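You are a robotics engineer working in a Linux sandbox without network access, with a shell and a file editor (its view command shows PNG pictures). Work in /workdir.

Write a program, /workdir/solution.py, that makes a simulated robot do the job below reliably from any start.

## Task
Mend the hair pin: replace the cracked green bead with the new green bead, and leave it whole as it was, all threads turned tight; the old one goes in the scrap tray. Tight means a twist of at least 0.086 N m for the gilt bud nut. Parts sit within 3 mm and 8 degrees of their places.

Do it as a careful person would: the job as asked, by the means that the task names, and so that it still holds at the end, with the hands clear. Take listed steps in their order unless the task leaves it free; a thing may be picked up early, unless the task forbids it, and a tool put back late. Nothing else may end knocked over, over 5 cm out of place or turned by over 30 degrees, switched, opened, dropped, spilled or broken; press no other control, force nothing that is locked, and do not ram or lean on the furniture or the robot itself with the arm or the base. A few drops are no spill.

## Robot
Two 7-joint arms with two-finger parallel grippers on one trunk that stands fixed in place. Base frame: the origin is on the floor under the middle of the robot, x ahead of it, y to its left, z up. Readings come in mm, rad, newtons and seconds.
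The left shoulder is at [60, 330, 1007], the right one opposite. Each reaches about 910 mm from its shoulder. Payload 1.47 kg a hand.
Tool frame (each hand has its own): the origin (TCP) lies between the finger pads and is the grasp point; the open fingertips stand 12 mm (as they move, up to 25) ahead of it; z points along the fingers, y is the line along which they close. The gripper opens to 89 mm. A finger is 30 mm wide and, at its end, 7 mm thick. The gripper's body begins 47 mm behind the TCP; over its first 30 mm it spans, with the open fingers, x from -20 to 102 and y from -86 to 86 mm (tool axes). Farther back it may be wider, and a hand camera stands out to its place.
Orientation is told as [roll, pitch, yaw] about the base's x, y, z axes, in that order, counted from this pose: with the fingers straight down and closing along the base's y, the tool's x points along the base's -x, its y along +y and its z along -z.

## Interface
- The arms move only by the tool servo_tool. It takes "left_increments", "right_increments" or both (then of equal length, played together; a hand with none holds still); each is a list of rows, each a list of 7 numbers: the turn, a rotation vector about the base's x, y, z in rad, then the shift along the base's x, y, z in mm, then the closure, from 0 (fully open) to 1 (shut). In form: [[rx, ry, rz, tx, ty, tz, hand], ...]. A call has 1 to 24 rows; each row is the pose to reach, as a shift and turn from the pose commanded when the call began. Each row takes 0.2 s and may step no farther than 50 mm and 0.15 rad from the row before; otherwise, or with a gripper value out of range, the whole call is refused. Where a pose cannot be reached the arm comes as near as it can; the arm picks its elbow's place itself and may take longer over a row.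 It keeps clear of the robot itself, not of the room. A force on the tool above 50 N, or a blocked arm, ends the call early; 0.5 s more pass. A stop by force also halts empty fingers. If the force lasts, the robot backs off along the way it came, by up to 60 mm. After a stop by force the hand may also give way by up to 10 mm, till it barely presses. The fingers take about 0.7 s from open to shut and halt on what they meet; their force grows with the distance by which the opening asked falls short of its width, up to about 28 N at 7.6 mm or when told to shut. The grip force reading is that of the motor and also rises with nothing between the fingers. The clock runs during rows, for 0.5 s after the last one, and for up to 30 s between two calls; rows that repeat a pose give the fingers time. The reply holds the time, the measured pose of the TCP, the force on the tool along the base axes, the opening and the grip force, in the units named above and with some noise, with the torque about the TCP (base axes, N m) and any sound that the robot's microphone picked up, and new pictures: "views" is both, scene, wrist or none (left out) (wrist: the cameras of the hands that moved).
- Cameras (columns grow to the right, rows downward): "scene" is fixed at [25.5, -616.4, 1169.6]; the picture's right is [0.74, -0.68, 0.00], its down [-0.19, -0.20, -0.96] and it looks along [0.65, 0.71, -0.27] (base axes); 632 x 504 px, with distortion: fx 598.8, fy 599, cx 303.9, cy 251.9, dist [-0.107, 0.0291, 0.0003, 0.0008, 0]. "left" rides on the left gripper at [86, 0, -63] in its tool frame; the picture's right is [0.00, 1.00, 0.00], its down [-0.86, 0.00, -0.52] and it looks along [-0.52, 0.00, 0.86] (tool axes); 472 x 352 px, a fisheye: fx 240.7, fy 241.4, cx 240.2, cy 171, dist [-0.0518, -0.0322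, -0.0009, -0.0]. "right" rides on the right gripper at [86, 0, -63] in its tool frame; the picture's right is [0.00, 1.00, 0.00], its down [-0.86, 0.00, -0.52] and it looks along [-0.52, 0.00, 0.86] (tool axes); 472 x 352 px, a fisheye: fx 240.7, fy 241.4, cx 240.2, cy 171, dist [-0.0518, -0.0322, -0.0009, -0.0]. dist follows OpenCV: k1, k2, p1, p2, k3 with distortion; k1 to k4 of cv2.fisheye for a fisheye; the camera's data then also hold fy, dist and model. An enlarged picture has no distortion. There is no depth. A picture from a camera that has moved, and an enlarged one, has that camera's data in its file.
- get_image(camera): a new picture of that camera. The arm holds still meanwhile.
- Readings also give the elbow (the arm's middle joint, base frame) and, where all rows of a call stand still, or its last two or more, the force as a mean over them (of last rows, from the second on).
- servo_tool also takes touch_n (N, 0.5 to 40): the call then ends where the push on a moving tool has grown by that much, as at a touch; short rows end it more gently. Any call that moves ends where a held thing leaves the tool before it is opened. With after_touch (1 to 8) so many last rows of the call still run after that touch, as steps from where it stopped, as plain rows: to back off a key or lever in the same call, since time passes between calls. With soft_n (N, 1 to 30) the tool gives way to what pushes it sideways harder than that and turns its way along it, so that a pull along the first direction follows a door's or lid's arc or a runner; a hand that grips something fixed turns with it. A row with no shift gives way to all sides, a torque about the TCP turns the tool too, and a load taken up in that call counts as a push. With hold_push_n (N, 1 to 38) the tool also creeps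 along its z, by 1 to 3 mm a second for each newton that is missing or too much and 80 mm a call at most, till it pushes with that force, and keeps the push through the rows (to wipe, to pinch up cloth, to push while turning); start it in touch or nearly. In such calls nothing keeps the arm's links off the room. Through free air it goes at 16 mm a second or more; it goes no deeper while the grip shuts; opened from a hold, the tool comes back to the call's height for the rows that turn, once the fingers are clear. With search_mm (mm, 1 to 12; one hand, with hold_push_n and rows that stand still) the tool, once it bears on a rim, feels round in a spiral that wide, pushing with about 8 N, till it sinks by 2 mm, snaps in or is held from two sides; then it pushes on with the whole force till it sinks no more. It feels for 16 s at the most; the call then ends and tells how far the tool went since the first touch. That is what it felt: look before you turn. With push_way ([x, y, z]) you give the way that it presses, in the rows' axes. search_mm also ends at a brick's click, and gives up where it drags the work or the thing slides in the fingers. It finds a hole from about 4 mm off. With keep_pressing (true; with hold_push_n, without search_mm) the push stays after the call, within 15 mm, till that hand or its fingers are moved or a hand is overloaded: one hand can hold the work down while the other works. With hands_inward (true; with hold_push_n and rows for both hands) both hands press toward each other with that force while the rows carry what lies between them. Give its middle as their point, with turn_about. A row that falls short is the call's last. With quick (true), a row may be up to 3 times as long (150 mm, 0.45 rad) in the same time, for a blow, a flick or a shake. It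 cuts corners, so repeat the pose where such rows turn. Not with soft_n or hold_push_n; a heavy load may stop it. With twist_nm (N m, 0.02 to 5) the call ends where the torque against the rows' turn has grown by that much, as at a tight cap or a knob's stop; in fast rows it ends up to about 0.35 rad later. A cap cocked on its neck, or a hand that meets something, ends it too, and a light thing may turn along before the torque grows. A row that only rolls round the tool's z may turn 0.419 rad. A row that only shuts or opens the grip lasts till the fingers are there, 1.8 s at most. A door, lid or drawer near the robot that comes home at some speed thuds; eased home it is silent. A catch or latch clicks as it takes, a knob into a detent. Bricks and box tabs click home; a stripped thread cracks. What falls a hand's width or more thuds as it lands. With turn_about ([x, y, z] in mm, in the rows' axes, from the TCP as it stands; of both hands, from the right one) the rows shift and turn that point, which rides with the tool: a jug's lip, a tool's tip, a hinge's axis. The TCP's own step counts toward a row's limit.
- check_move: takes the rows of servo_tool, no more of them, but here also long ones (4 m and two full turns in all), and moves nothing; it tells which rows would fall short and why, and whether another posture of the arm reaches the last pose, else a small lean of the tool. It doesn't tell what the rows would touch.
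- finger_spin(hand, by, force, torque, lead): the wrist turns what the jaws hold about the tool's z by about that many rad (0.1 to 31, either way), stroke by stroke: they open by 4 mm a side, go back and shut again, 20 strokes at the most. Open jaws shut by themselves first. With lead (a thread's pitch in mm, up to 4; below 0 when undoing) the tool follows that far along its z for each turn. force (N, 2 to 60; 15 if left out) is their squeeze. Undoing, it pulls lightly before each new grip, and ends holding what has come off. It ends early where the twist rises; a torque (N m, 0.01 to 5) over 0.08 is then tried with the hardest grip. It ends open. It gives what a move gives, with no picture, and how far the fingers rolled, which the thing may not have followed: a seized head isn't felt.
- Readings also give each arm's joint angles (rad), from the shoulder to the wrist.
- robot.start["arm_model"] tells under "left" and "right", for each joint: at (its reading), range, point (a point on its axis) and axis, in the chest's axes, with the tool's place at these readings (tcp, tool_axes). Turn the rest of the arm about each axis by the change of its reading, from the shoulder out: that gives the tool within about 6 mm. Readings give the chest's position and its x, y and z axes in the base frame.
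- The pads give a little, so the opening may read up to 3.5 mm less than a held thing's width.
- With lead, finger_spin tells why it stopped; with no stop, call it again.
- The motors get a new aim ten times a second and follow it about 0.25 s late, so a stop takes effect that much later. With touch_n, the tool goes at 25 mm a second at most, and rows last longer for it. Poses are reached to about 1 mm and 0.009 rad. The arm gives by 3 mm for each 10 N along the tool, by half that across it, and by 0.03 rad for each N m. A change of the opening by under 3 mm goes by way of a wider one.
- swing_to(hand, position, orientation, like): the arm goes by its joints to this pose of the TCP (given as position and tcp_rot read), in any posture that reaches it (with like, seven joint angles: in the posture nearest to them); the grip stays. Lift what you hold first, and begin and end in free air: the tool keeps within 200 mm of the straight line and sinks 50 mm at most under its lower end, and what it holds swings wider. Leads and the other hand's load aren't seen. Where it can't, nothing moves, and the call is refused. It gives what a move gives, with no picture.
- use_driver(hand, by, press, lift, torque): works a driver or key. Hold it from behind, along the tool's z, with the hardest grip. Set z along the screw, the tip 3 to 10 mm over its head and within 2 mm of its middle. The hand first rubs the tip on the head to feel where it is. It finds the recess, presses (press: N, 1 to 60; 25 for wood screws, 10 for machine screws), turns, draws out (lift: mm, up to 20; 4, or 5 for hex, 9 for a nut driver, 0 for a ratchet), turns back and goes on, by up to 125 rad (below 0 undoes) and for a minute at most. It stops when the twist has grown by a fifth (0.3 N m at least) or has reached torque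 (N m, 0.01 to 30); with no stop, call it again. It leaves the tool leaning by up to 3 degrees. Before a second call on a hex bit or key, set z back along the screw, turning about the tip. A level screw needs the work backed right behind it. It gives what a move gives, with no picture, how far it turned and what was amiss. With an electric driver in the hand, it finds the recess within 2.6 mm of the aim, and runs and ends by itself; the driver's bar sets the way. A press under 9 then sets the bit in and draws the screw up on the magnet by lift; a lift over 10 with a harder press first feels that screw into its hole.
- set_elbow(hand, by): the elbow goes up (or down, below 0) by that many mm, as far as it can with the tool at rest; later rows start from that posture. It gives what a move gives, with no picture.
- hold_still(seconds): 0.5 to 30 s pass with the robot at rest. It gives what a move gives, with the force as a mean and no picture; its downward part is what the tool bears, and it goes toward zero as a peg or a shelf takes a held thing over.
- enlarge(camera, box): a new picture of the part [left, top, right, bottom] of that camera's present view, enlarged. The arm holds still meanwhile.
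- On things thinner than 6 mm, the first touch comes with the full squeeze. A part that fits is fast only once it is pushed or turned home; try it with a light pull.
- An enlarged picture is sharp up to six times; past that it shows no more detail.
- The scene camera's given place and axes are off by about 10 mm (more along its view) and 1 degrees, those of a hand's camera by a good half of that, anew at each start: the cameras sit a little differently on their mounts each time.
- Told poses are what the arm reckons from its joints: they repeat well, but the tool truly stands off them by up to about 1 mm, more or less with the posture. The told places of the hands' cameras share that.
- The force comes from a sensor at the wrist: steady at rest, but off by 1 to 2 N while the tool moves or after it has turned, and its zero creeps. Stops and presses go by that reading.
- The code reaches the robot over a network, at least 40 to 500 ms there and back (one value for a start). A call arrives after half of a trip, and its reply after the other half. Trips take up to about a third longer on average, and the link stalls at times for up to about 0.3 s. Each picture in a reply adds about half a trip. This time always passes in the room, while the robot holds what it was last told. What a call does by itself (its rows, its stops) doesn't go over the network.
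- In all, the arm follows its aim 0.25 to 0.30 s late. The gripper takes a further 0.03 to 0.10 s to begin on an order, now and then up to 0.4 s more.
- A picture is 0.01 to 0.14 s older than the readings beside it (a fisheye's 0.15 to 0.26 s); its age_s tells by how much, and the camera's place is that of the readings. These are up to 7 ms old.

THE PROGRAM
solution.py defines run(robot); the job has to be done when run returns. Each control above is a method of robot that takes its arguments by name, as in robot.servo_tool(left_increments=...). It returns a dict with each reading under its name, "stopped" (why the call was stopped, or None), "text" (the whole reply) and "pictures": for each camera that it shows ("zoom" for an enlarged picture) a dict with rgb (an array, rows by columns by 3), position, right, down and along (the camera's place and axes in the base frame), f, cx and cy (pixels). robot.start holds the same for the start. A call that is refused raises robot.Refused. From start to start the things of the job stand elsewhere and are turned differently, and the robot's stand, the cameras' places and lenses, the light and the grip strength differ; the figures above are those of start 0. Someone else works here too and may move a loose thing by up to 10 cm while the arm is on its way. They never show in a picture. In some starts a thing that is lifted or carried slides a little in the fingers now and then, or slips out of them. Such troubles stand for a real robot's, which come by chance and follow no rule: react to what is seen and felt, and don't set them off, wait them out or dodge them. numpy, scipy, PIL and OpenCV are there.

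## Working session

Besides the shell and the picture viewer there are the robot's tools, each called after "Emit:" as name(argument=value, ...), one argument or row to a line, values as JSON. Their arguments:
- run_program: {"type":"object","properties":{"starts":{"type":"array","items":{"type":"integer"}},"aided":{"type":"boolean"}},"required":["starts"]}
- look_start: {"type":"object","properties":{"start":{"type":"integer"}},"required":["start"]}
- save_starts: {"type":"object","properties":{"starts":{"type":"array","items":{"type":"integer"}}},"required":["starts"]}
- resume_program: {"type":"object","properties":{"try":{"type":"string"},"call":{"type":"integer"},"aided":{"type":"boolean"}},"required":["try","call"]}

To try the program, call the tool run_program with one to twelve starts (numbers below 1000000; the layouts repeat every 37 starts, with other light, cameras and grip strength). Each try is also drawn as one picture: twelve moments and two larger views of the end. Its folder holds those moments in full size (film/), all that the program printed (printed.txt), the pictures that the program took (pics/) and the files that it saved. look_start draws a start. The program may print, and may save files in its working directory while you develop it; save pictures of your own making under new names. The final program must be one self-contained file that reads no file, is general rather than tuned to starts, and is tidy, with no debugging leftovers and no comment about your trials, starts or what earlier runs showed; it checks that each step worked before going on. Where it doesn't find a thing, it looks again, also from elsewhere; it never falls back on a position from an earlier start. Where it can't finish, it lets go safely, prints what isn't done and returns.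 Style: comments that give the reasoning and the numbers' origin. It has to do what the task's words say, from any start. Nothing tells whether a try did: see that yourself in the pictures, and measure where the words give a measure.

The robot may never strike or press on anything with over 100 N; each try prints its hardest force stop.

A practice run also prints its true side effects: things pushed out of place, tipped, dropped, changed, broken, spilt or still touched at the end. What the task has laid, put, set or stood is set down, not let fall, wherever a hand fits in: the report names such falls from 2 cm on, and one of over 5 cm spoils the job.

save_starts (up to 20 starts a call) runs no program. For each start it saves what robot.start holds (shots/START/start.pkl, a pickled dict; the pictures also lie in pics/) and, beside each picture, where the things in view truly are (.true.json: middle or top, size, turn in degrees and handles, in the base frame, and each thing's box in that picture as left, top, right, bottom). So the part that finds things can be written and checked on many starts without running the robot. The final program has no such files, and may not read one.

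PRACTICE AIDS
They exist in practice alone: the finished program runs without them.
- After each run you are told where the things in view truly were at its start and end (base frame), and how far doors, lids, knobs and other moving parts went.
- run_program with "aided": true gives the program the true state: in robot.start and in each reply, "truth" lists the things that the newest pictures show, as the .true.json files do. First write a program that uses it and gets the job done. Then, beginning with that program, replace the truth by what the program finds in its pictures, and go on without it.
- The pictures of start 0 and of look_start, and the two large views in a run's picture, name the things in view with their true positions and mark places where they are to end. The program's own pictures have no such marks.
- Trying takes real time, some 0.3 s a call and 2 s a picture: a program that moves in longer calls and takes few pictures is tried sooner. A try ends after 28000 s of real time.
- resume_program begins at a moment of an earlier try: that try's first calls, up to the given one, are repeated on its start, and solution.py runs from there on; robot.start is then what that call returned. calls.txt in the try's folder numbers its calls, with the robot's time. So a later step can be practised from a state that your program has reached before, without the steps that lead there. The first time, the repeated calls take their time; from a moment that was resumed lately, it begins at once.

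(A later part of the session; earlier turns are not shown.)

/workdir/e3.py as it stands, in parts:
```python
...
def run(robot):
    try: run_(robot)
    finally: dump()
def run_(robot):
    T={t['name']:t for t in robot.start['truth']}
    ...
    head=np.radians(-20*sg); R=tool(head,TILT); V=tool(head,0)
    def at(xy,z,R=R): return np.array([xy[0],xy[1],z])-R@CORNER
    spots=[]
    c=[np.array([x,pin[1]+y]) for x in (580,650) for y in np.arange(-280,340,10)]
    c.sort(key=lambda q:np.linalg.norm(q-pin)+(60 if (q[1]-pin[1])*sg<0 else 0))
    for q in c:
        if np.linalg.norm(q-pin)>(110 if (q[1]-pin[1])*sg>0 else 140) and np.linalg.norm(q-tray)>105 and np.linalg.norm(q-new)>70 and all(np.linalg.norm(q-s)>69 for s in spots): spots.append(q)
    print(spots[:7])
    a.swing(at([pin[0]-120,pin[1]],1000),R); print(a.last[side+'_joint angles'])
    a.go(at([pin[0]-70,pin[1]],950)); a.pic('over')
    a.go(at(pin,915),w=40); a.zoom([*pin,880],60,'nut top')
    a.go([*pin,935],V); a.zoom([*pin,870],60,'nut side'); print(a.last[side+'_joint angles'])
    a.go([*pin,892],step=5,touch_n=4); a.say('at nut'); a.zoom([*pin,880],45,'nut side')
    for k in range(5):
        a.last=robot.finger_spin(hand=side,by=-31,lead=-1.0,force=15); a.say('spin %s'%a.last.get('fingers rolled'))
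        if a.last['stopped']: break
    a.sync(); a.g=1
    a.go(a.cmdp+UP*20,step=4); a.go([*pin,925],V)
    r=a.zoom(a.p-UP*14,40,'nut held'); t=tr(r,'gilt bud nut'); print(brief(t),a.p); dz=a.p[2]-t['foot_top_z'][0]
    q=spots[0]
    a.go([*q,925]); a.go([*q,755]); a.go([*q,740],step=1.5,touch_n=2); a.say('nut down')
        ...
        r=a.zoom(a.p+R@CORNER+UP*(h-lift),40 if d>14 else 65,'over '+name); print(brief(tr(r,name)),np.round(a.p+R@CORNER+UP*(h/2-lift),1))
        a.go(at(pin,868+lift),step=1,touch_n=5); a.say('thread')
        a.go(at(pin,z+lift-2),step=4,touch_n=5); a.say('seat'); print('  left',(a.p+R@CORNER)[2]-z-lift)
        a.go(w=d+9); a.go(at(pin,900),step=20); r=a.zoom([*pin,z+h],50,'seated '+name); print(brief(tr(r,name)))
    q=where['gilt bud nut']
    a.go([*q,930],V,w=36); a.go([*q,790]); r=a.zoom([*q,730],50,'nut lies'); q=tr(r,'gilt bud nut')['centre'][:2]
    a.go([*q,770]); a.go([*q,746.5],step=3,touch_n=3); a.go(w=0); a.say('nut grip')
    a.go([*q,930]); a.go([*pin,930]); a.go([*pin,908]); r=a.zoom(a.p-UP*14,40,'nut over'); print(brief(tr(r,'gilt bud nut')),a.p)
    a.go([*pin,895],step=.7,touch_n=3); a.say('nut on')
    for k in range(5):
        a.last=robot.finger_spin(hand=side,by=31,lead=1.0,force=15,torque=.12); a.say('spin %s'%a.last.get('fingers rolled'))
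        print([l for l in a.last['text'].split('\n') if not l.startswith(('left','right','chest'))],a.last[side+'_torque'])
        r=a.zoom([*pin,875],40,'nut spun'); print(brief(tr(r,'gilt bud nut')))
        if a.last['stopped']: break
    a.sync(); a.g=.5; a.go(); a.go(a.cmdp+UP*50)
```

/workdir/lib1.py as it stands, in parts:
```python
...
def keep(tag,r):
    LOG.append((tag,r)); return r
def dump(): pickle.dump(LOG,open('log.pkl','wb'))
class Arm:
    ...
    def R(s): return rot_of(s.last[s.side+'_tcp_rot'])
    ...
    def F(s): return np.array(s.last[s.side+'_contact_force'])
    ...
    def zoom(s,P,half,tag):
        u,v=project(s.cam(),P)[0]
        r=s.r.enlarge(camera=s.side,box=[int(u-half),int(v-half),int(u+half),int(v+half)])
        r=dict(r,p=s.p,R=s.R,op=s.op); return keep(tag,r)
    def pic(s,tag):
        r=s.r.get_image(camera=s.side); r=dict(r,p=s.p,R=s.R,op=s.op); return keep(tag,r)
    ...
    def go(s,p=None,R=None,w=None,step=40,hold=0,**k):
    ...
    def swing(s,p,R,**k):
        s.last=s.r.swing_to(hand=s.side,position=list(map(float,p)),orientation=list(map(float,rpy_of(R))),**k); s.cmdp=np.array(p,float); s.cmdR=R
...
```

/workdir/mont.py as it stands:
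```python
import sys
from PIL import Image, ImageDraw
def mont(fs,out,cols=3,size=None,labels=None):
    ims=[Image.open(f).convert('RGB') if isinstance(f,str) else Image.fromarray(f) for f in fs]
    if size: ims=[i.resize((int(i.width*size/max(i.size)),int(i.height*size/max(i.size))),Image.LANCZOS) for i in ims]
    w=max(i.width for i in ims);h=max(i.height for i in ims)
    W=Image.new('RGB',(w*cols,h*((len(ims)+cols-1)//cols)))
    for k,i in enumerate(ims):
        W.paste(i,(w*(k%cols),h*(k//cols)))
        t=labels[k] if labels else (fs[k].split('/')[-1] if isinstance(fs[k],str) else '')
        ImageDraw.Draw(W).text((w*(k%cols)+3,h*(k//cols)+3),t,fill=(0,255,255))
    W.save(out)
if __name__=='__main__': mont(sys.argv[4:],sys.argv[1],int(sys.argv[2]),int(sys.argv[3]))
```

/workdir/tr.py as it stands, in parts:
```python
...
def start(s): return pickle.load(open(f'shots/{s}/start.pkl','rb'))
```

Emit:
run_program(
  starts=[0,1,3,6,8,10,17,20,25,28,32,34],
  aided=true,
)

```text
start 0: the program ran to its end; ended at 17 s after 13 calls; force stops 0; side effects: none; picture: runs/006_start0/film.png
truly, at the start (base frame, mm): gilt foot cup middle [675.0, -30.0, 773.0], turned -90.0 degrees; new green bead middle [716.0, -90.0, 730.0], turned -180.0 degrees; fluted gilt bead middle [675.0, -30.0, 803.0], turned -90.0 degrees; red bead middle [675.0, -30.0, 816.0], turned -90.0 degrees; large petal ring middle [675.0, -30.0, 829.0], turned -90.0 degrees; white bead middle [675.0, -30.0, 841.0], turned -90.0 degrees; small petal ring middle [675.0, -30.0, 852.0], turned -90.0 degrees; blue bead middle [675.0, -30.0, 864.0], turned -90.0 degrees; gilt bud nut middle [675.0, -30.0, 882.0], turned -90.0 degrees; cracked green bead middle [675.0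, -30.0, 788.0], turned -90.0 degrees; pin scrap top [690.0, -230.0, 724.0], turned -90.0 degrees
truly, at the end (base frame, mm): gilt foot cup middle [675.0, -30.0, 773.0], turned -90.0 degrees; new green bead middle [716.0, -90.0, 730.0], turned -180.0 degrees; fluted gilt bead middle [675.0, -30.0, 803.0], turned -90.0 degrees; red bead middle [675.0, -30.0, 816.0], turned -90.0 degrees; large petal ring middle [675.0, -30.0, 829.0], turned -90.0 degrees; white bead middle [675.0, -30.0, 841.0], turned -90.0 degrees; small petal ring middle [675.0, -30.0, 852.0], turned -90.0 degrees; blue bead middle [675.0, -30.0, 864.0], turned -90.0 degrees; gilt bud nut middle [675.0, -30.0, 882.0], turned -90.0 degrees; cracked green bead middle [675.0, -30.0, 788.0], turned -90.0 degrees; pin scrap top [690.0, -230.0, 724.0], turned -90.0 degrees; hair pin leaflet middle [846.0, -30.0, 853.0], turned -90.0 degrees; scrap tray middle [690.0, -230.0, 730.0], turned -90.0 degrees; steel wire spool middle [815.0, -325.0, 738.0], turned -90.0 degrees; iron wire spool middle [815.0, 260.0, 738.0], turned -90.0 degrees; brass wire spool middle [895.0, -315.0, 738.0], turned -90.0 degrees
[-0.942, -0.808, 1.424, 2.238, 1.47, 0.442, -0.763]
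[-0.89, -0.684, 1.148, 2.618, 1.908, 0.546, -1.555] [-9.2, -169.0, 1248.1]
[-1.105, -1.07, 1.792, 1.887, 1.269, 0.361, -0.162] [-12.0, -72.9, 1137.9]
[-0.941, -0.688, 1.641, 2.314, 1.808, 0.201, -1.068] [-8.9, -147.1, 1231.0]

start 1: the program ran to its end; ended at 20 s after 13 calls; force stops 0; side effects: none; picture: runs/006_start1/film.png
truly, at the start (base frame, mm): gilt foot cup middle [675.0, 120.0, 773.0], turned -90.0 degrees; new green bead middle [618.0, 386.0, 730.0], turned 157.0 degrees; fluted gilt bead middle [675.0, 120.0, 803.0], turned -90.0 degrees; red bead middle [675.0, 120.0, 816.0], turned -90.0 degrees; large petal ring middle [675.0, 120.0, 829.0], turned -90.0 degrees; white bead middle [675.0, 120.0, 841.0], turned -90.0 degrees; small petal ring middle [675.0, 120.0, 852.0], turned -90.0 degrees; blue bead middle [675.0, 120.0, 864.0], turned -90.0 degrees; gilt bud nut middle [675.0, 120.0, 882.0], turned -90.0 degrees; cracked green bead middle [675.0, 120.0, 788.0], turned -90.0 degrees; pin scrap top [579.0, 109.0, 724.0], turned 95.0 degrees
truly, at the end (base frame, mm): gilt foot cup middle [675.0, 120.0, 773.0], turned -90.0 degrees; new green bead middle [618.0, 386.0, 730.0], turned 157.0 degrees; fluted gilt bead middle [675.0, 120.0, 803.0], turned -90.0 degrees; red bead middle [675.0, 120.0, 816.0], turned -90.0 degrees; large petal ring middle [675.0, 120.0, 829.0], turned -90.0 degrees; white bead middle [675.0, 120.0, 841.0], turned -90.0 degrees; small petal ring middle [675.0, 120.0, 852.0], turned -90.0 degrees; blue bead middle [675.0, 120.0, 864.0], turned -90.0 degrees; gilt bud nut middle [675.0, 120.0, 882.0], turned -90.0 degrees; cracked green bead middle [675.0, 120.0, 788.0], turned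 -90.0 degrees; pin scrap top [579.0, 109.0, 724.0], turned 95.0 degrees; hair pin leaflet middle [822.0, 107.0, 853.0], turned -92.0 degrees; scrap tray middle [579.0, 109.0, 730.0], turned 95.0 degrees; vice screw bar middle [350.0, -525.0, 866.0], turned to 0.0 degrees (shut 0.0, open 200.0); iron wire spool middle [815.0, 410.0, 738.0], turned -90.0 degrees; vice jaw middle [350.0, -600.0, 890.0], slid to 0.0 (shut 0.0, open 80.0)
truly, parts that move: vice screw bar turns from 0 (shut) to 200 (open) degrees: 0 at the start, 0 to 0 on the way, 0 at the end; vice jaw slides from 0 (shut) to 80 (open) mm: 0 at the start, 0 to 0 on the way, 0 at the end
[-0.276, -0.274, 0.798, 2.464, 0.901, 0.017, -0.653]
[0.051, -0.304, 0.038, 2.615, 1.716, 0.211, -1.881] [21.9, 330.0, 1301.9]
[-1.555, -0.499, 2.361, 1.754, 2.651, -0.319, -2.068] [94.0, 156.1, 1245.9]
[-0.731, -0.199, 1.295, 2.3, 2.494, -0.058, -2.213] [60.9, 262.8, 1297.0]

start 3: the program ran to its end; ended at 16 s after 13 calls; force stops 0; side effects: none; picture: runs/006_start3/film.png
truly, at the start (base frame, mm): gilt foot cup middle [675.0, 20.0, 773.0], turned -90.0 degrees; new green bead middle [669.0, -70.0, 730.0], turned 41.0 degrees; fluted gilt bead middle [675.0, 20.0, 803.0], turned -90.0 degrees; red bead middle [675.0, 20.0, 816.0], turned -90.0 degrees; large petal ring middle [675.0, 20.0, 829.0], turned -90.0 degrees; white bead middle [675.0, 20.0, 841.0], turned -90.0 degrees; small petal ring middle [675.0, 20.0, 852.0], turned -90.0 degrees; blue bead middle [675.0, 20.0, 864.0], turned -90.0 degrees; gilt bud nut middle [675.0, 20.0, 882.0], turned -90.0 degrees; cracked green bead middle [675.0, 20.0, 788.0], turned -90.0 degrees; pin scrap top [690.0, -180.0, 724.0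], turned -90.0 degrees
truly, at the end (base frame, mm): gilt foot cup middle [675.0, 20.0, 773.0], turned -90.0 degrees; new green bead middle [669.0, -70.0, 730.0], turned 41.0 degrees; fluted gilt bead middle [675.0, 20.0, 803.0], turned -90.0 degrees; red bead middle [675.0, 20.0, 816.0], turned -90.0 degrees; large petal ring middle [675.0, 20.0, 829.0], turned -90.0 degrees; white bead middle [675.0, 20.0, 841.0], turned -90.0 degrees; small petal ring middle [675.0, 20.0, 852.0], turned -90.0 degrees; blue bead middle [675.0, 20.0, 864.0], turned -90.0 degrees; gilt bud nut middle [675.0, 20.0, 882.0], turned -90.0 degrees; cracked green bead middle [675.0, 20.0, 788.0], turned -90.0 degrees; pin scrap top [690.0, -180.0, 724.0], turned -90.0 degrees; hair pin leaflet middle [846.0, 20.0, 853.0], turned -90.0 degrees; scrap tray middle [690.0, -180.0, 730.0], turned -90.0 degrees; iron wire spool middle [815.0, 310.0, 738.0], turned -90.0 degrees; steel wire spool middle [815.0, -275.0, 738.0], turned -90.0 degrees; pumice tin middle [895.0, 310.0, 740.0], turned -90.0 degrees
truly, parts that move: vice screw bar turns from 0 (shut) to 200 (open) degrees: 0 at the start, 0 to 0 on the way, 0 at the end
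[-0.951, -0.831, 1.442, 2.22, 1.454, 0.445, -0.723]
[-0.89, -0.7, 1.175, 2.608, 1.906, 0.539, -1.518] [-10.9, 164.8, 1244.2]
[-1.114, -1.094, 1.787, 1.857, 1.258, 0.384, -0.131] [-11.0, 69.0, 1131.0]
[-0.951, -0.71, 1.658, 2.297, 1.773, 0.204, -1.005] [-10.2, 141.1, 1226.0]

start 6: the program ran to its end; ended at 16 s after 13 calls; force stops 0; side effects: none; picture: runs/006_start6/film.png
truly, at the start (base frame, mm): gilt foot cup middle [675.0, -80.0, 773.0], turned -90.0 degrees; new green bead middle [582.0, 86.0, 730.0], turned 95.0 degrees; fluted gilt bead middle [675.0, -80.0, 803.0], turned -90.0 degrees; red bead middle [675.0, -80.0, 816.0], turned -90.0 degrees; large petal ring middle [675.0, -80.0, 829.0], turned -90.0 degrees; white bead middle [675.0, -80.0, 841.0], turned -90.0 degrees; small petal ring middle [675.0, -80.0, 852.0], turned -90.0 degrees; blue bead middle [675.0, -80.0, 864.0], turned -90.0 degrees; gilt bud nut middle [675.0, -80.0, 882.0], turned -90.0 degrees; cracked green bead middle [675.0, -80.0, 788.0], turned -90.0 degrees; pin scrap top [690.0, -280.0, 724.0], turned -90.0 degrees
truly, at the end (base frame, mm): gilt foot cup middle [675.0, -80.0, 773.0], turned -90.0 degrees; new green bead middle [582.0, 86.0, 730.0], turned 95.0 degrees; fluted gilt bead middle [675.0, -80.0, 803.0], turned -90.0 degrees; red bead middle [675.0, -80.0, 816.0], turned -90.0 degrees; large petal ring middle [675.0, -80.0, 829.0], turned -90.0 degrees; white bead middle [675.0, -80.0, 841.0], turned -90.0 degrees; small petal ring middle [675.0, -80.0, 852.0], turned -90.0 degrees; blue bead middle [675.0, -80.0, 864.0], turned -90.0 degrees; gilt bud nut middle [675.0, -80.0, 882.0], turned -90.0 degrees; cracked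 green bead middle [675.0, -80.0, 788.0], turned -90.0 degrees; pin scrap top [690.0, -280.0, 724.0], turned -90.0 degrees; hair pin leaflet middle [846.0, -80.0, 853.0], turned -90.0 degrees; scrap tray middle [690.0, -280.0, 730.0], turned -90.0 degrees; iron wire spool middle [815.0, 210.0, 738.0], turned -90.0 degrees; steel wire spool middle [815.0, -375.0, 738.0], turned -90.0 degrees; brass wire spool middle [895.0, -365.0, 738.0], turned -90.0 degrees
[-0.578, -0.318, 1.155, 2.405, 0.913, 0.038, -0.557]
[-0.176, -0.305, 0.382, 2.599, 1.85, 0.201, -1.869] [21.9, -302.9, 1301.0]
[-1.653, -0.578, 2.494, 1.59, 2.653, -0.401, -2.054] [108.1, -137.8, 1229.9]
[-1.018, -0.243, 1.644, 2.213, 2.56, -0.094, -2.201] [65.9, -240.0, 1291.0]

start 8: the program ran to its end; ended at 14 s after 13 calls; force stops 0; side effects: none; picture: runs/006_start8/film.png
truly, at the start (base frame, mm): gilt foot cup middle [675.0, 120.0, 773.0], turned -90.0 degrees; new green bead middle [600.0, 151.0, 730.0], turned 21.0 degrees; fluted gilt bead middle [675.0, 120.0, 803.0], turned -90.0 degrees; red bead middle [675.0, 120.0, 816.0], turned -90.0 degrees; large petal ring middle [675.0, 120.0, 829.0], turned -90.0 degrees; white bead middle [675.0, 120.0, 841.0], turned -90.0 degrees; small petal ring middle [675.0, 120.0, 852.0], turned -90.0 degrees; blue bead middle [675.0, 120.0, 864.0], turned -90.0 degrees; gilt bud nut middle [675.0, 120.0, 882.0], turned -90.0 degrees; cracked green bead middle [675.0, 120.0, 788.0], turned -90.0 degrees; pin scrap top [690.0, -80.0, 724.0], turned -90.0 degrees
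truly, at the end (base frame, mm): gilt foot cup middle [675.0, 120.0, 773.0], turned -90.0 degrees; new green bead middle [600.0, 151.0, 730.0], turned 21.0 degrees; fluted gilt bead middle [675.0, 120.0, 803.0], turned -90.0 degrees; red bead middle [675.0, 120.0, 816.0], turned -90.0 degrees; large petal ring middle [675.0, 120.0, 829.0], turned -90.0 degrees; white bead middle [675.0, 120.0, 841.0], turned -90.0 degrees; small petal ring middle [675.0, 120.0, 852.0], turned -90.0 degrees; blue bead middle [675.0, 120.0, 864.0], turned -90.0 degrees; gilt bud nut middle [675.0, 120.0, 882.0], turned -90.0 degrees; cracked green bead middle [675.0, 120.0, 788.0], turned -90.0 degrees; pin scrap top [690.0, -80.0, 724.0], turned -90.0 degrees; hair pin leaflet middle [843.0, 132.0, 853.0], turned -89.0 degrees; scrap tray middle [690.0, -80.0, 730.0], turned -90.0 degrees; vice screw bar middle [350.0, -525.0, 866.0], turned to 0.0 degrees (shut 0.0, open 200.0); iron wire spool middle [815.0, 410.0, 738.0], turned -90.0 degrees; vice jaw middle [350.0, -600.0, 890.0], slid to 0.0 (shut 0.0, open 80.0)
truly, parts that move: vice screw bar turns from 0 (shut) to 200 (open) degrees: 0 at the start, 0 to 0 on the way, 0 at the end; vice jaw slides from 0 (shut) to 80 (open) mm: 0 at the start, 0 to 0 on the way, 0 at the end
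[-0.874, -0.723, 1.232, 2.379, 1.534, 0.48, -1.023]
[-0.97, -0.564, 0.937, 2.646, 1.777, 0.646, -1.738] [21.1, 199.0, 1270.9]
[-1.047, -0.812, 1.817, 2.128, 1.421, 0.183, -0.522] [-6.1, 112.9, 1200.0]
[-0.841, -0.613, 1.388, 2.471, 1.929, 0.29, -1.375] [-8.9, 176.0, 1252.1]

start 10: the program ran to its end; ended at 19 s after 13 calls; force stops 0; side effects: none; picture: runs/006_start10/film.png
truly, at the start (base frame, mm): gilt foot cup middle [675.0, -80.0, 773.0], turned -90.0 degrees; new green bead middle [620.0, 71.0, 730.0], turned -135.0 degrees; fluted gilt bead middle [675.0, -80.0, 803.0], turned -90.0 degrees; red bead middle [675.0, -80.0, 816.0], turned -90.0 degrees; large petal ring middle [675.0, -80.0, 829.0], turned -90.0 degrees; white bead middle [675.0, -80.0, 841.0], turned -90.0 degrees; small petal ring middle [675.0, -80.0, 852.0], turned -90.0 degrees; blue bead middle [675.0, -80.0, 864.0], turned -90.0 degrees; gilt bud nut middle [675.0, -80.0, 882.0], turned -90.0 degrees; cracked green bead middle [675.0, -80.0, 788.0], turned -90.0 degrees; pin scrap top [578.0, -35.0, 724.0], turned -91.0 degrees
truly, at the end (base frame, mm): gilt foot cup middle [675.0, -80.0, 773.0], turned -90.0 degrees; new green bead middle [620.0, 71.0, 730.0], turned -135.0 degrees; fluted gilt bead middle [675.0, -80.0, 803.0], turned -90.0 degrees; red bead middle [675.0, -80.0, 816.0], turned -90.0 degrees; large petal ring middle [675.0, -80.0, 829.0], turned -90.0 degrees; white bead middle [675.0, -80.0, 841.0], turned -90.0 degrees; small petal ring middle [675.0, -80.0, 852.0], turned -90.0 degrees; blue bead middle [675.0, -80.0, 864.0], turned -90.0 degrees; gilt bud nut middle [675.0, -80.0, 882.0], turned -90.0 degrees; cracked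 green bead middle [675.0, -80.0, 788.0], turned -90.0 degrees; pin scrap top [578.0, -35.0, 724.0], turned -91.0 degrees; hair pin leaflet middle [847.0, -106.0, 853.0], turned -89.0 degrees; scrap tray middle [578.0, -35.0, 730.0], turned -91.0 degrees; steel wire spool middle [815.0, -375.0, 738.0], turned -90.0 degrees; iron wire spool middle [815.0, 210.0, 738.0], turned -90.0 degrees; brass wire spool middle [895.0, -365.0, 738.0], turned -90.0 degrees
[-0.579, -0.314, 1.159, 2.402, 0.925, 0.037, -0.567]
[-0.14, -0.3, 0.346, 2.595, 1.843, 0.194, -1.876] [23.2, -307.0, 1301.1]
[-1.653, -0.585, 2.48, 1.58, 2.705, -0.4, -2.101] [107.8, -136.8, 1227.9]
[-1.009, -0.248, 1.651, 2.227, 2.471, -0.093, -2.094] [64.0, -238.1, 1290.1]

start 17: the program ran to its end; ended at 19 s after 13 calls; force stops 0; side effects: none; picture: runs/006_start17/film.png
truly, at the start (base frame, mm): gilt foot cup middle [675.0, -180.0, 773.0], turned -90.0 degrees; new green bead middle [560.0, 66.0, 730.0], turned -9.0 degrees; fluted gilt bead middle [675.0, -180.0, 803.0], turned -90.0 degrees; red bead middle [675.0, -180.0, 816.0], turned -90.0 degrees; large petal ring middle [675.0, -180.0, 829.0], turned -90.0 degrees; white bead middle [675.0, -180.0, 841.0], turned -90.0 degrees; small petal ring middle [675.0, -180.0, 852.0], turned -90.0 degrees; blue bead middle [675.0, -180.0, 864.0], turned -90.0 degrees; gilt bud nut middle [675.0, -180.0, 882.0], turned -90.0 degrees; cracked green bead middle [675.0, -180.0, 788.0], turned -90.0 degrees; pin scrap top [641.0, -74.0, 724.0], turned 56.0 degrees; scrap tray middle [641.0, -74.0, 730.0], turned 56.0 degrees
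truly, at the end (base frame, mm): gilt foot cup middle [675.0, -180.0, 773.0], turned -90.0 degrees; new green bead middle [560.0, 66.0, 730.0], turned -9.0 degrees; fluted gilt bead middle [675.0, -180.0, 803.0], turned -90.0 degrees; red bead middle [675.0, -180.0, 816.0], turned -90.0 degrees; large petal ring middle [675.0, -180.0, 829.0], turned -90.0 degrees; white bead middle [675.0, -180.0, 841.0], turned -90.0 degrees; small petal ring middle [675.0, -180.0, 852.0], turned -90.0 degrees; blue bead middle [675.0, -180.0, 864.0], turned -90.0 degrees; gilt bud nut middle [675.0, -180.0, 882.0], turned -90.0 degrees; cracked green bead middle [675.0, -180.0, 788.0], turned -90.0 degrees; pin scrap top [641.0, -74.0, 724.0], turned 56.0 degrees; hair pin leaflet middle [836.0, -172.0, 853.0], turned -89.0 degrees; scrap tray middle [641.0, -74.0, 730.0], turned 56.0 degrees; steel wire spool middle [815.0, -475.0, 738.0], turned -90.0 degrees; iron wire spool middle [815.0, 110.0, 738.0], turned -90.0 degrees; brass wire spool middle [895.0, -465.0, 738.0], turned -90.0 degrees
[-0.129, -0.311, 0.536, 2.501, 1.096, 0.086, -0.949]
[-0.105, -0.3, -0.024, 2.616, 1.534, 0.354, -1.859] [23.0, -327.1, 1302.0]
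[-1.395, -0.391, 2.124, 1.953, 2.717, -0.213, -2.204] [80.0, -186.9, 1267.0]
[-0.208, -0.197, 0.668, 2.431, 2.234, -0.002, -2.075] [50.0, -295.0, 1302.1]

start 20: the program ran to its end; ended at 20 s after 13 calls; force stops 0; side effects: none; picture: runs/006_start20/film.png
truly, at the start (base frame, mm): gilt foot cup middle [675.0, -80.0, 773.0], turned -90.0 degrees; new green bead middle [664.0, 20.0, 730.0], turned -43.0 degrees; fluted gilt bead middle [675.0, -80.0, 803.0], turned -90.0 degrees; red bead middle [675.0, -80.0, 816.0], turned -90.0 degrees; large petal ring middle [675.0, -80.0, 829.0], turned -90.0 degrees; white bead middle [675.0, -80.0, 841.0], turned -90.0 degrees; small petal ring middle [675.0, -80.0, 852.0], turned -90.0 degrees; blue bead middle [675.0, -80.0, 864.0], turned -90.0 degrees; gilt bud nut middle [675.0, -80.0, 882.0], turned -90.0 degrees; cracked green bead middle [675.0, -80.0, 788.0], turned -90.0 degrees; pin scrap top [574.0, -67.0, 724.0], turned 5.0 degrees
truly, at the end (base frame, mm): gilt foot cup middle [675.0, -80.0, 773.0], turned -90.0 degrees; new green bead middle [664.0, 20.0, 730.0], turned -43.0 degrees; fluted gilt bead middle [675.0, -80.0, 803.0], turned -90.0 degrees; red bead middle [675.0, -80.0, 816.0], turned -90.0 degrees; large petal ring middle [675.0, -80.0, 829.0], turned -90.0 degrees; white bead middle [675.0, -80.0, 841.0], turned -90.0 degrees; small petal ring middle [675.0, -80.0, 852.0], turned -90.0 degrees; blue bead middle [675.0, -80.0, 864.0], turned -90.0 degrees; gilt bud nut middle [675.0, -80.0, 882.0], turned -90.0 degrees; cracked green bead middle [675.0, -80.0, 788.0], turned -90.0 degrees; pin scrap top [574.0, -67.0, 724.0], turned 5.0 degrees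; hair pin leaflet middle [838.0, -70.0, 853.0], turned -87.0 degrees; scrap tray middle [574.0, -67.0, 730.0], turned 5.0 degrees; steel wire spool middle [815.0, -375.0, 738.0], turned -90.0 degrees; iron wire spool middle [815.0, 210.0, 738.0], turned -90.0 degrees; brass wire spool middle [895.0, -365.0, 738.0], turned -90.0 degrees
[-0.579, -0.316, 1.159, 2.405, 0.916, 0.035, -0.555]
[-0.169, -0.307, 0.375, 2.599, 1.833, 0.201, -1.857] [21.8, -304.1, 1301.1]
[-1.653, -0.581, 2.494, 1.587, 2.656, -0.405, -2.054] [108.0, -136.9, 1229.0]
[-1.026, -0.246, 1.655, 2.215, 2.546, -0.091, -2.182] [65.9, -238.0, 1290.2]

start 25: the program ran to its end; ended at 14 s after 13 calls; force stops 0; side effects: none; picture: runs/006_start25/film.png
truly, at the start (base frame, mm): gilt foot cup middle [675.0, -80.0, 773.0], turned -90.0 degrees; new green bead middle [621.0, -65.0, 730.0], turned -107.0 degrees; fluted gilt bead middle [675.0, -80.0, 803.0], turned -90.0 degrees; red bead middle [675.0, -80.0, 816.0], turned -90.0 degrees; large petal ring middle [675.0, -80.0, 829.0], turned -90.0 degrees; white bead middle [675.0, -80.0, 841.0], turned -90.0 degrees; small petal ring middle [675.0, -80.0, 852.0], turned -90.0 degrees; blue bead middle [675.0, -80.0, 864.0], turned -90.0 degrees; gilt bud nut middle [675.0, -80.0, 882.0], turned -90.0 degrees; cracked green bead middle [675.0, -80.0, 788.0], turned -90.0 degrees; pin scrap top [690.0, -280.0, 724.0], turned -90.0 degrees
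truly, at the end (base frame, mm): gilt foot cup middle [675.0, -80.0, 773.0], turned -90.0 degrees; new green bead middle [621.0, -65.0, 730.0], turned -107.0 degrees; fluted gilt bead middle [675.0, -80.0, 803.0], turned -90.0 degrees; red bead middle [675.0, -80.0, 816.0], turned -90.0 degrees; large petal ring middle [675.0, -80.0, 829.0], turned -90.0 degrees; white bead middle [675.0, -80.0, 841.0], turned -90.0 degrees; small petal ring middle [675.0, -80.0, 852.0], turned -90.0 degrees; blue bead middle [675.0, -80.0, 864.0], turned -90.0 degrees; gilt bud nut middle [675.0, -80.0, 882.0], turned -90.0 degrees; cracked green bead middle [675.0, -80.0, 788.0], turned -90.0 degrees; pin scrap top [690.0, -280.0, 724.0], turned -90.0 degrees; hair pin leaflet middle [840.0, -42.0, 853.0], turned -91.0 degrees; scrap tray middle [690.0, -280.0, 730.0], turned -90.0 degrees; steel wire spool middle [815.0, -375.0, 738.0], turned -90.0 degrees; iron wire spool middle [815.0, 210.0, 738.0], turned -90.0 degrees; brass wire spool middle [895.0, -365.0, 738.0], turned -90.0 degrees
[-0.567, -0.311, 1.145, 2.405, 0.895, 0.035, -0.548]
[-0.161, -0.304, 0.365, 2.597, 1.826, 0.201, -1.85] [23.0, -305.1, 1300.9]
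[-1.656, -0.578, 2.499, 1.592, 2.649, -0.4, -2.046] [108.0, -138.1, 1228.9]
[-1.009, -0.244, 1.644, 2.222, 2.513, -0.089, -2.143] [64.8, -239.0, 1290.2]

start 28: the program ran to its end; ended at 19 s after 13 calls; force stops 0; side effects: none; picture: runs/006_start28/film.png
truly, at the start (base frame, mm): gilt foot cup middle [675.0, 120.0, 773.0], turned -90.0 degrees; new green bead middle [622.0, 225.0, 730.0], turned 154.0 degrees; fluted gilt bead middle [675.0, 120.0, 803.0], turned -90.0 degrees; red bead middle [675.0, 120.0, 816.0], turned -90.0 degrees; large petal ring middle [675.0, 120.0, 829.0], turned -90.0 degrees; white bead middle [675.0, 120.0, 841.0], turned -90.0 degrees; small petal ring middle [675.0, 120.0, 852.0], turned -90.0 degrees; blue bead middle [675.0, 120.0, 864.0], turned -90.0 degrees; gilt bud nut middle [675.0, 120.0, 882.0], turned -90.0 degrees; cracked green bead middle [675.0, 120.0, 788.0], turned -90.0 degrees; pin scrap top [646.0, 25.0, 724.0], turned 164.0 degrees
truly, at the end (base frame, mm): gilt foot cup middle [675.0, 120.0, 773.0], turned -90.0 degrees; new green bead middle [622.0, 225.0, 730.0], turned 154.0 degrees; fluted gilt bead middle [675.0, 120.0, 803.0], turned -90.0 degrees; red bead middle [675.0, 120.0, 816.0], turned -90.0 degrees; large petal ring middle [675.0, 120.0, 829.0], turned -90.0 degrees; white bead middle [675.0, 120.0, 841.0], turned -90.0 degrees; small petal ring middle [675.0, 120.0, 852.0], turned -90.0 degrees; blue bead middle [675.0, 120.0, 864.0], turned -90.0 degrees; gilt bud nut middle [675.0, 120.0, 882.0], turned -90.0 degrees; cracked green bead middle [675.0, 120.0, 788.0], turned -90.0 degrees; pin scrap top [646.0, 25.0, 724.0], turned 164.0 degrees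; hair pin leaflet middle [833.0, 118.0, 853.0], turned -90.0 degrees; scrap tray middle [646.0, 25.0, 730.0], turned 164.0 degrees; vice screw bar middle [350.0, -525.0, 866.0], turned to 0.0 degrees (shut 0.0, open 200.0); iron wire spool middle [815.0, 410.0, 738.0], turned -90.0 degrees; vice jaw middle [350.0, -600.0, 890.0], slid to 0.0 (shut 0.0, open 80.0)
truly, parts that move: vice screw bar turns from 0 (shut) to 200 (open) degrees: 0 at the start, 0 to 0 on the way, 0 at the end; vice jaw slides from 0 (shut) to 80 (open) mm: 0 at the start, 0 to 0 on the way, 0 at the end
[-0.278, -0.272, 0.801, 2.468, 0.895, 0.012, -0.648]
[0.058, -0.307, 0.031, 2.618, 1.71, 0.209, -1.874] [21.0, 330.9, 1302.1]
[-1.553, -0.499, 2.361, 1.754, 2.649, -0.318, -2.063] [94.2, 156.1, 1246.1]
[-0.728, -0.199, 1.292, 2.304, 2.492, -0.052, -2.211] [61.2, 262.9, 1297.0]

start 32: the program ran to its end; ended at 16 s after 13 calls; force stops 0; side effects: none; picture: runs/006_start32/film.png
truly, at the start (base frame, mm): gilt foot cup middle [675.0, 20.0, 773.0], turned -90.0 degrees; new green bead middle [658.0, 350.0, 730.0], turned -15.0 degrees; fluted gilt bead middle [675.0, 20.0, 803.0], turned -90.0 degrees; red bead middle [675.0, 20.0, 816.0], turned -90.0 degrees; large petal ring middle [675.0, 20.0, 829.0], turned -90.0 degrees; white bead middle [675.0, 20.0, 841.0], turned -90.0 degrees; small petal ring middle [675.0, 20.0, 852.0], turned -90.0 degrees; blue bead middle [675.0, 20.0, 864.0], turned -90.0 degrees; gilt bud nut middle [675.0, 20.0, 882.0], turned -90.0 degrees; cracked green bead middle [675.0, 20.0, 788.0], turned -90.0 degrees; pin scrap top [690.0, -180.0, 724.0], turned -90.0 degrees
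truly, at the end (base frame, mm): gilt foot cup middle [675.0, 20.0, 773.0], turned -90.0 degrees; new green bead middle [658.0, 350.0, 730.0], turned -15.0 degrees; fluted gilt bead middle [675.0, 20.0, 803.0], turned -90.0 degrees; red bead middle [675.0, 20.0, 816.0], turned -90.0 degrees; large petal ring middle [675.0, 20.0, 829.0], turned -90.0 degrees; white bead middle [675.0, 20.0, 841.0], turned -90.0 degrees; small petal ring middle [675.0, 20.0, 852.0], turned -90.0 degrees; blue bead middle [675.0, 20.0, 864.0], turned -90.0 degrees; gilt bud nut middle [675.0, 20.0, 882.0], turned -90.0 degrees; cracked green bead middle [675.0, 20.0, 788.0], turned -90.0 degrees; pin scrap top [690.0, -180.0, 724.0], turned -90.0 degrees; hair pin leaflet middle [846.0, 20.0, 853.0], turned -90.0 degrees; scrap tray middle [690.0, -180.0, 730.0], turned -90.0 degrees; iron wire spool middle [815.0, 310.0, 738.0], turned -90.0 degrees; steel wire spool middle [815.0, -275.0, 738.0], turned -90.0 degrees; pumice tin middle [895.0, 310.0, 740.0], turned -90.0 degrees
truly, parts that move: vice screw bar turns from 0 (shut) to 200 (open) degrees: 0 at the start, 0 to 0 on the way, 0 at the end
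[-0.951, -0.819, 1.443, 2.22, 1.454, 0.436, -0.73]
[-0.881, -0.688, 1.169, 2.608, 1.913, 0.531, -1.536] [-11.0, 168.0, 1246.1]
[-1.114, -1.093, 1.789, 1.855, 1.25, 0.382, -0.127] [-11.0, 69.0, 1131.9]
[-0.953, -0.703, 1.662, 2.295, 1.785, 0.201, -1.025] [-9.0, 142.0, 1227.0]

start 34: the program ran to its end; ended at 16 s after 13 calls; force stops 0; side effects: none; picture: runs/006_start34/film.png
truly, at the start (base frame, mm): gilt foot cup middle [675.0, -30.0, 773.0], turned -90.0 degrees; new green bead middle [599.0, 237.0, 730.0], turned 167.0 degrees; fluted gilt bead middle [675.0, -30.0, 803.0], turned -90.0 degrees; red bead middle [675.0, -30.0, 816.0], turned -90.0 degrees; large petal ring middle [675.0, -30.0, 829.0], turned -90.0 degrees; white bead middle [675.0, -30.0, 841.0], turned -90.0 degrees; small petal ring middle [675.0, -30.0, 852.0], turned -90.0 degrees; blue bead middle [675.0, -30.0, 864.0], turned -90.0 degrees; gilt bud nut middle [675.0, -30.0, 882.0], turned -90.0 degrees; cracked green bead middle [675.0, -30.0, 788.0], turned -90.0 degrees; pin scrap top [600.0, 30.0, 724.0], turned 172.0 degrees
truly, at the end (base frame, mm): gilt foot cup middle [675.0, -30.0, 773.0], turned -90.0 degrees; new green bead middle [599.0, 237.0, 730.0], turned 167.0 degrees; fluted gilt bead middle [675.0, -30.0, 803.0], turned -90.0 degrees; red bead middle [675.0, -30.0, 816.0], turned -90.0 degrees; large petal ring middle [675.0, -30.0, 829.0], turned -90.0 degrees; white bead middle [675.0, -30.0, 841.0], turned -90.0 degrees; small petal ring middle [675.0, -30.0, 852.0], turned -90.0 degrees; blue bead middle [675.0, -30.0, 864.0], turned -90.0 degrees; gilt bud nut middle [675.0, -30.0, 882.0], turned -90.0 degrees; cracked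 green bead middle [675.0, -30.0, 788.0], turned -90.0 degrees; pin scrap top [600.0, 30.0, 724.0], turned 172.0 degrees; hair pin leaflet middle [815.0, -11.0, 853.0], turned -90.0 degrees; scrap tray middle [600.0, 30.0, 730.0], turned 172.0 degrees; steel wire spool middle [815.0, -325.0, 738.0], turned -90.0 degrees; iron wire spool middle [815.0, 260.0, 738.0], turned -90.0 degrees; brass wire spool middle [895.0, -315.0, 738.0], turned -90.0 degrees
[-0.747, -0.309, 1.363, 2.361, 0.539, 0.01, -0.145]
[0.972, -0.314, -0.688, 2.803, 0.319, -0.307, -0.485] [58.2, -391.9, 1298.0]
[0.99, 0.646, 0.154, 1.431, 1.981, -0.695, -1.607] [172.9, -142.7, 1210.0]
[0.949, 0.11, -0.068, 2.344, 1.318, -0.407, -0.929] [111.9, -264.1, 1293.0]
```

```bash
cd /workdir; ls runs; python3 - <<'E'
import pickle,sys,glob
from mont import mont
Z=[];F=[]
for d in sorted(glob.glob('runs/*'))[3:]:
    L=pickle.load(open(d+'/log.pkl','rb'))
    Z.append((d,L[3][1]['pictures'][list(L[3][1]['pictures'])[0]]['rgb']))
    F.append((d,L[5][1]['pictures']['zoom']['rgb']))
mont([z[1] for z in Z],'/workdir/pics/a.png',4,0,[z[0] for z in Z])
mont([z[1] for z in F[:2]],'/workdir/pics/b.png',2,944,[z[0] for z in F])
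E
```

```text
003_start0
004_start0
005_start2
006_start0
006_start1
006_start10
006_start17
006_start20
006_start25
006_start28
006_start3
006_start32
006_start34
006_start6
006_start8
```

View /workdir/pics/a.png

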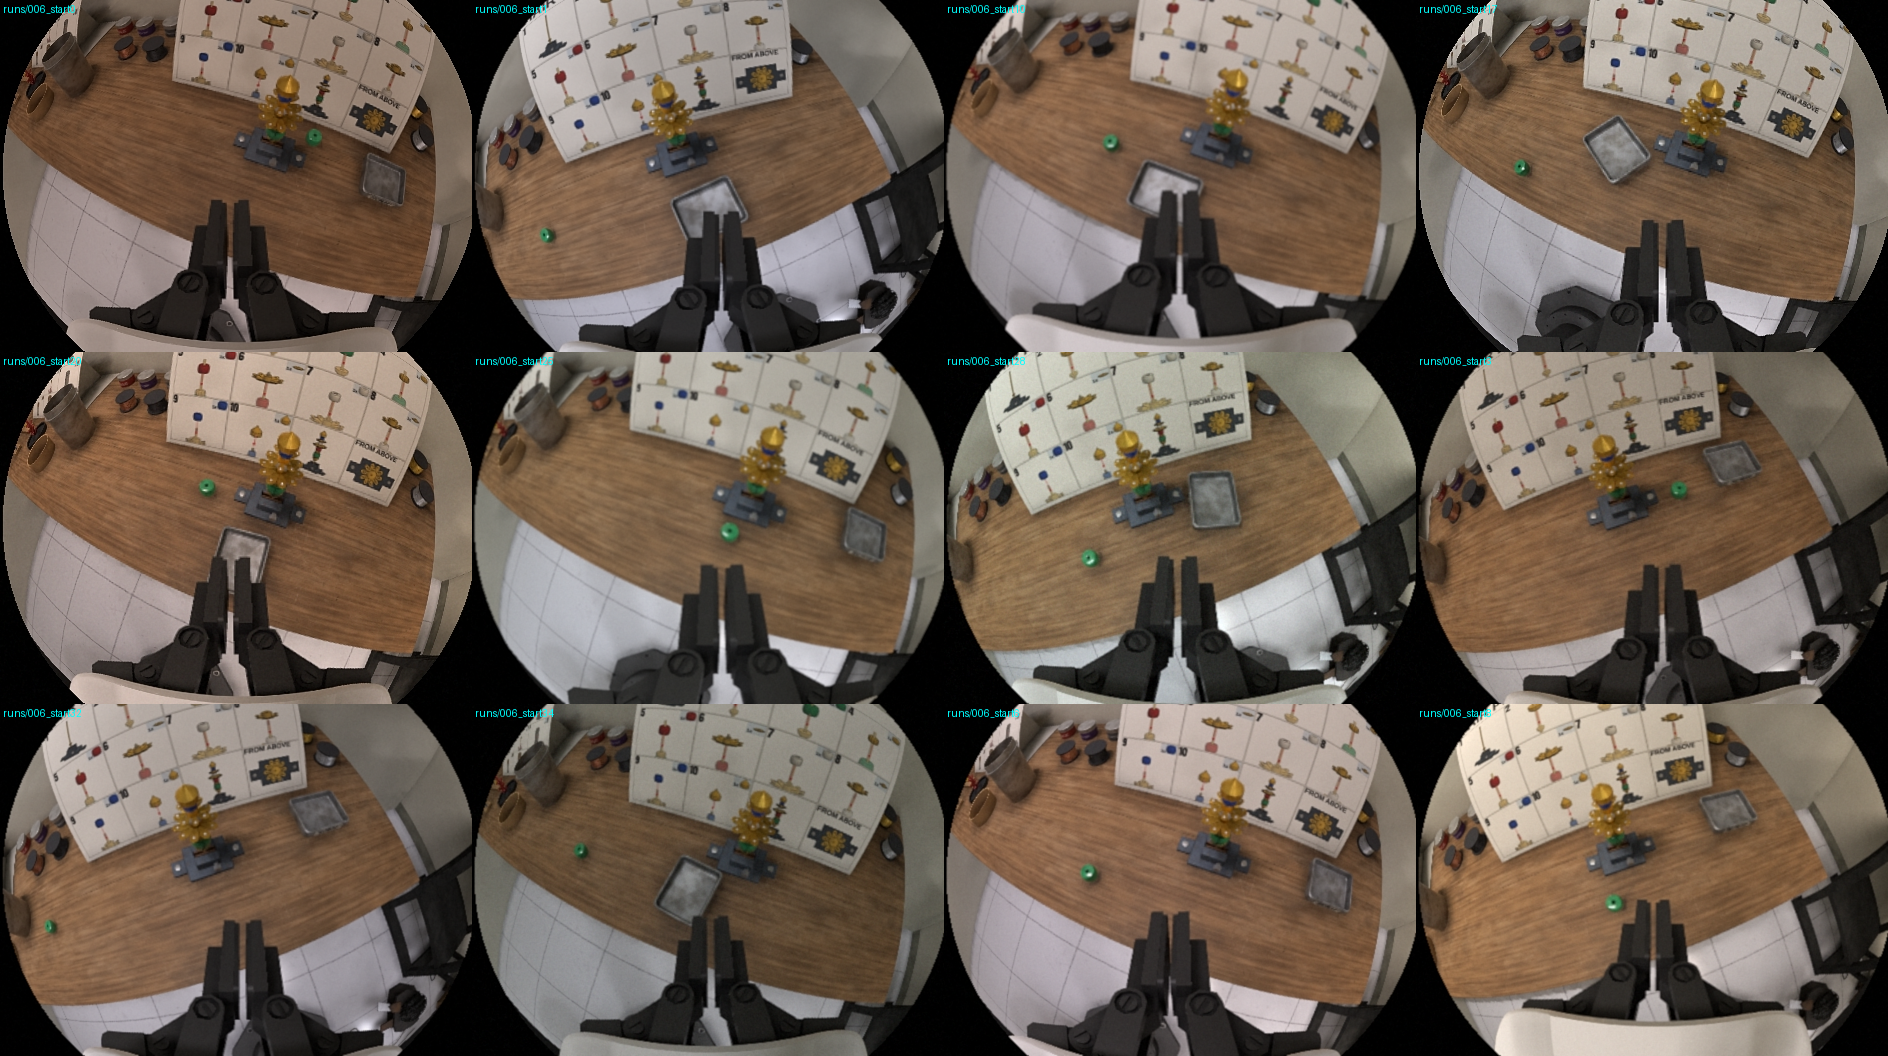

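View /workdir/pics/b.png

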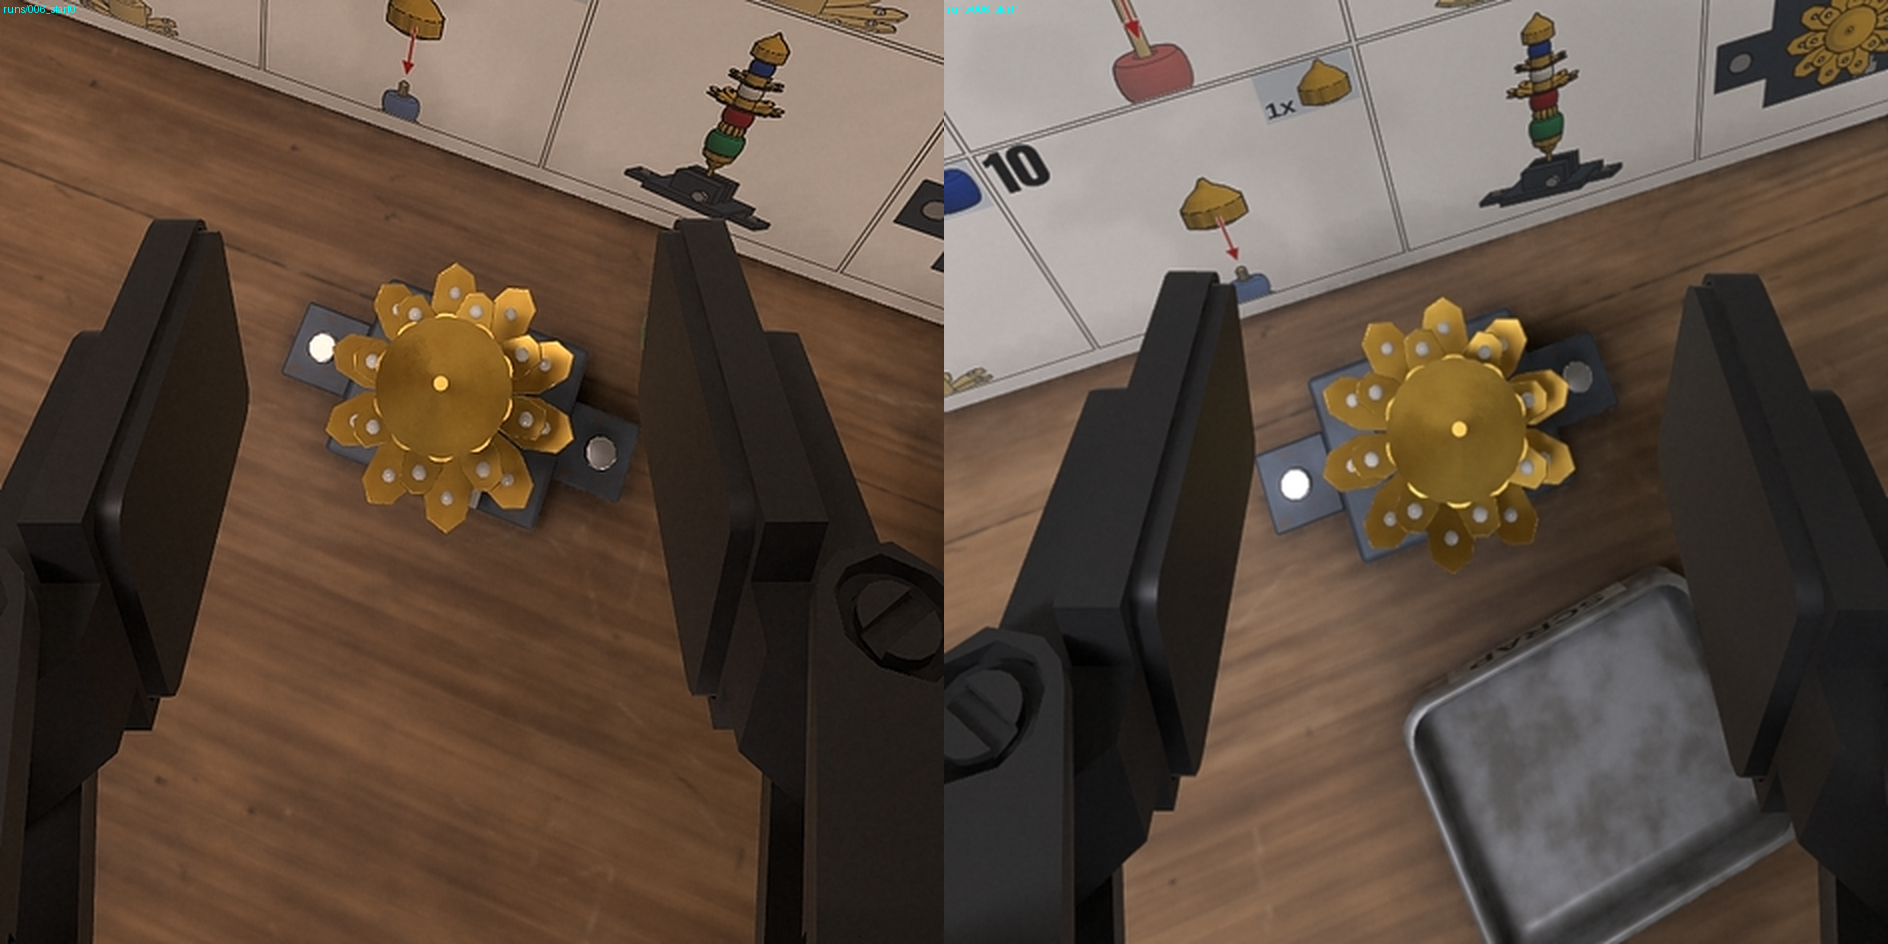

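```bash
cd /workdir; python3 - <<'E'
s=open('e3.py').read()
s=s.replace("a.swing(at([pin[0]-120,pin[1]],1000),R); print","keep('start',robot.start); a.swing(at([pin[0]-90,pin[1]],980),R,like=[.6,.3,0,2.3,0,-.4,0]); print")
s=s.replace("a.go(at([pin[0]-70,pin[1]],950)); a.pic('over')","""for dy in (170,-170,0):
        a.go(at([pin[0]-130,pin[1]+sg*dy],925),w=3); a.pic('survey'); print(a.last[side+'_joint angles'])
    a.go(w=50); a.zoom(a.p+a.R@[0,0,15],88,'fingers')
    rng=np.random.default_rng(int(abs(robot.start['left_position'][2]*10))); ang=rng.uniform(0,6.28,2); ecc=1.5*np.column_stack([np.cos(ang),np.sin(ang)]); print('ecc',ecc)""")
s=s.replace("a.go(at(pin,915),w=40); a.zoom([*pin,880],60,'nut top')","a.go(at(pin,912),w=50); a.zoom(a.p+a.R@[0,0,15],88,'fingers'); a.zoom([*pin,880],40,'nut top'); a.g=.55")
s=s.replace("a.go([*pin,892],step=5","a.go([*(pin+ecc[0]),895],step=5")
s=s.replace("a.go([*pin,895],step=.7,touch_n=3)","a.go([*(pin+ecc[1]),908]); a.go([*(pin+ecc[1]),895],step=.7,touch_n=3)")
s=s.replace("    finally: dump()","    finally:\n        dump(); print('.'*1500)")
open('e3b.py','w').write(s)
E
cat lib1.py e3b.py > solution.py
```

```text
(no output)
```

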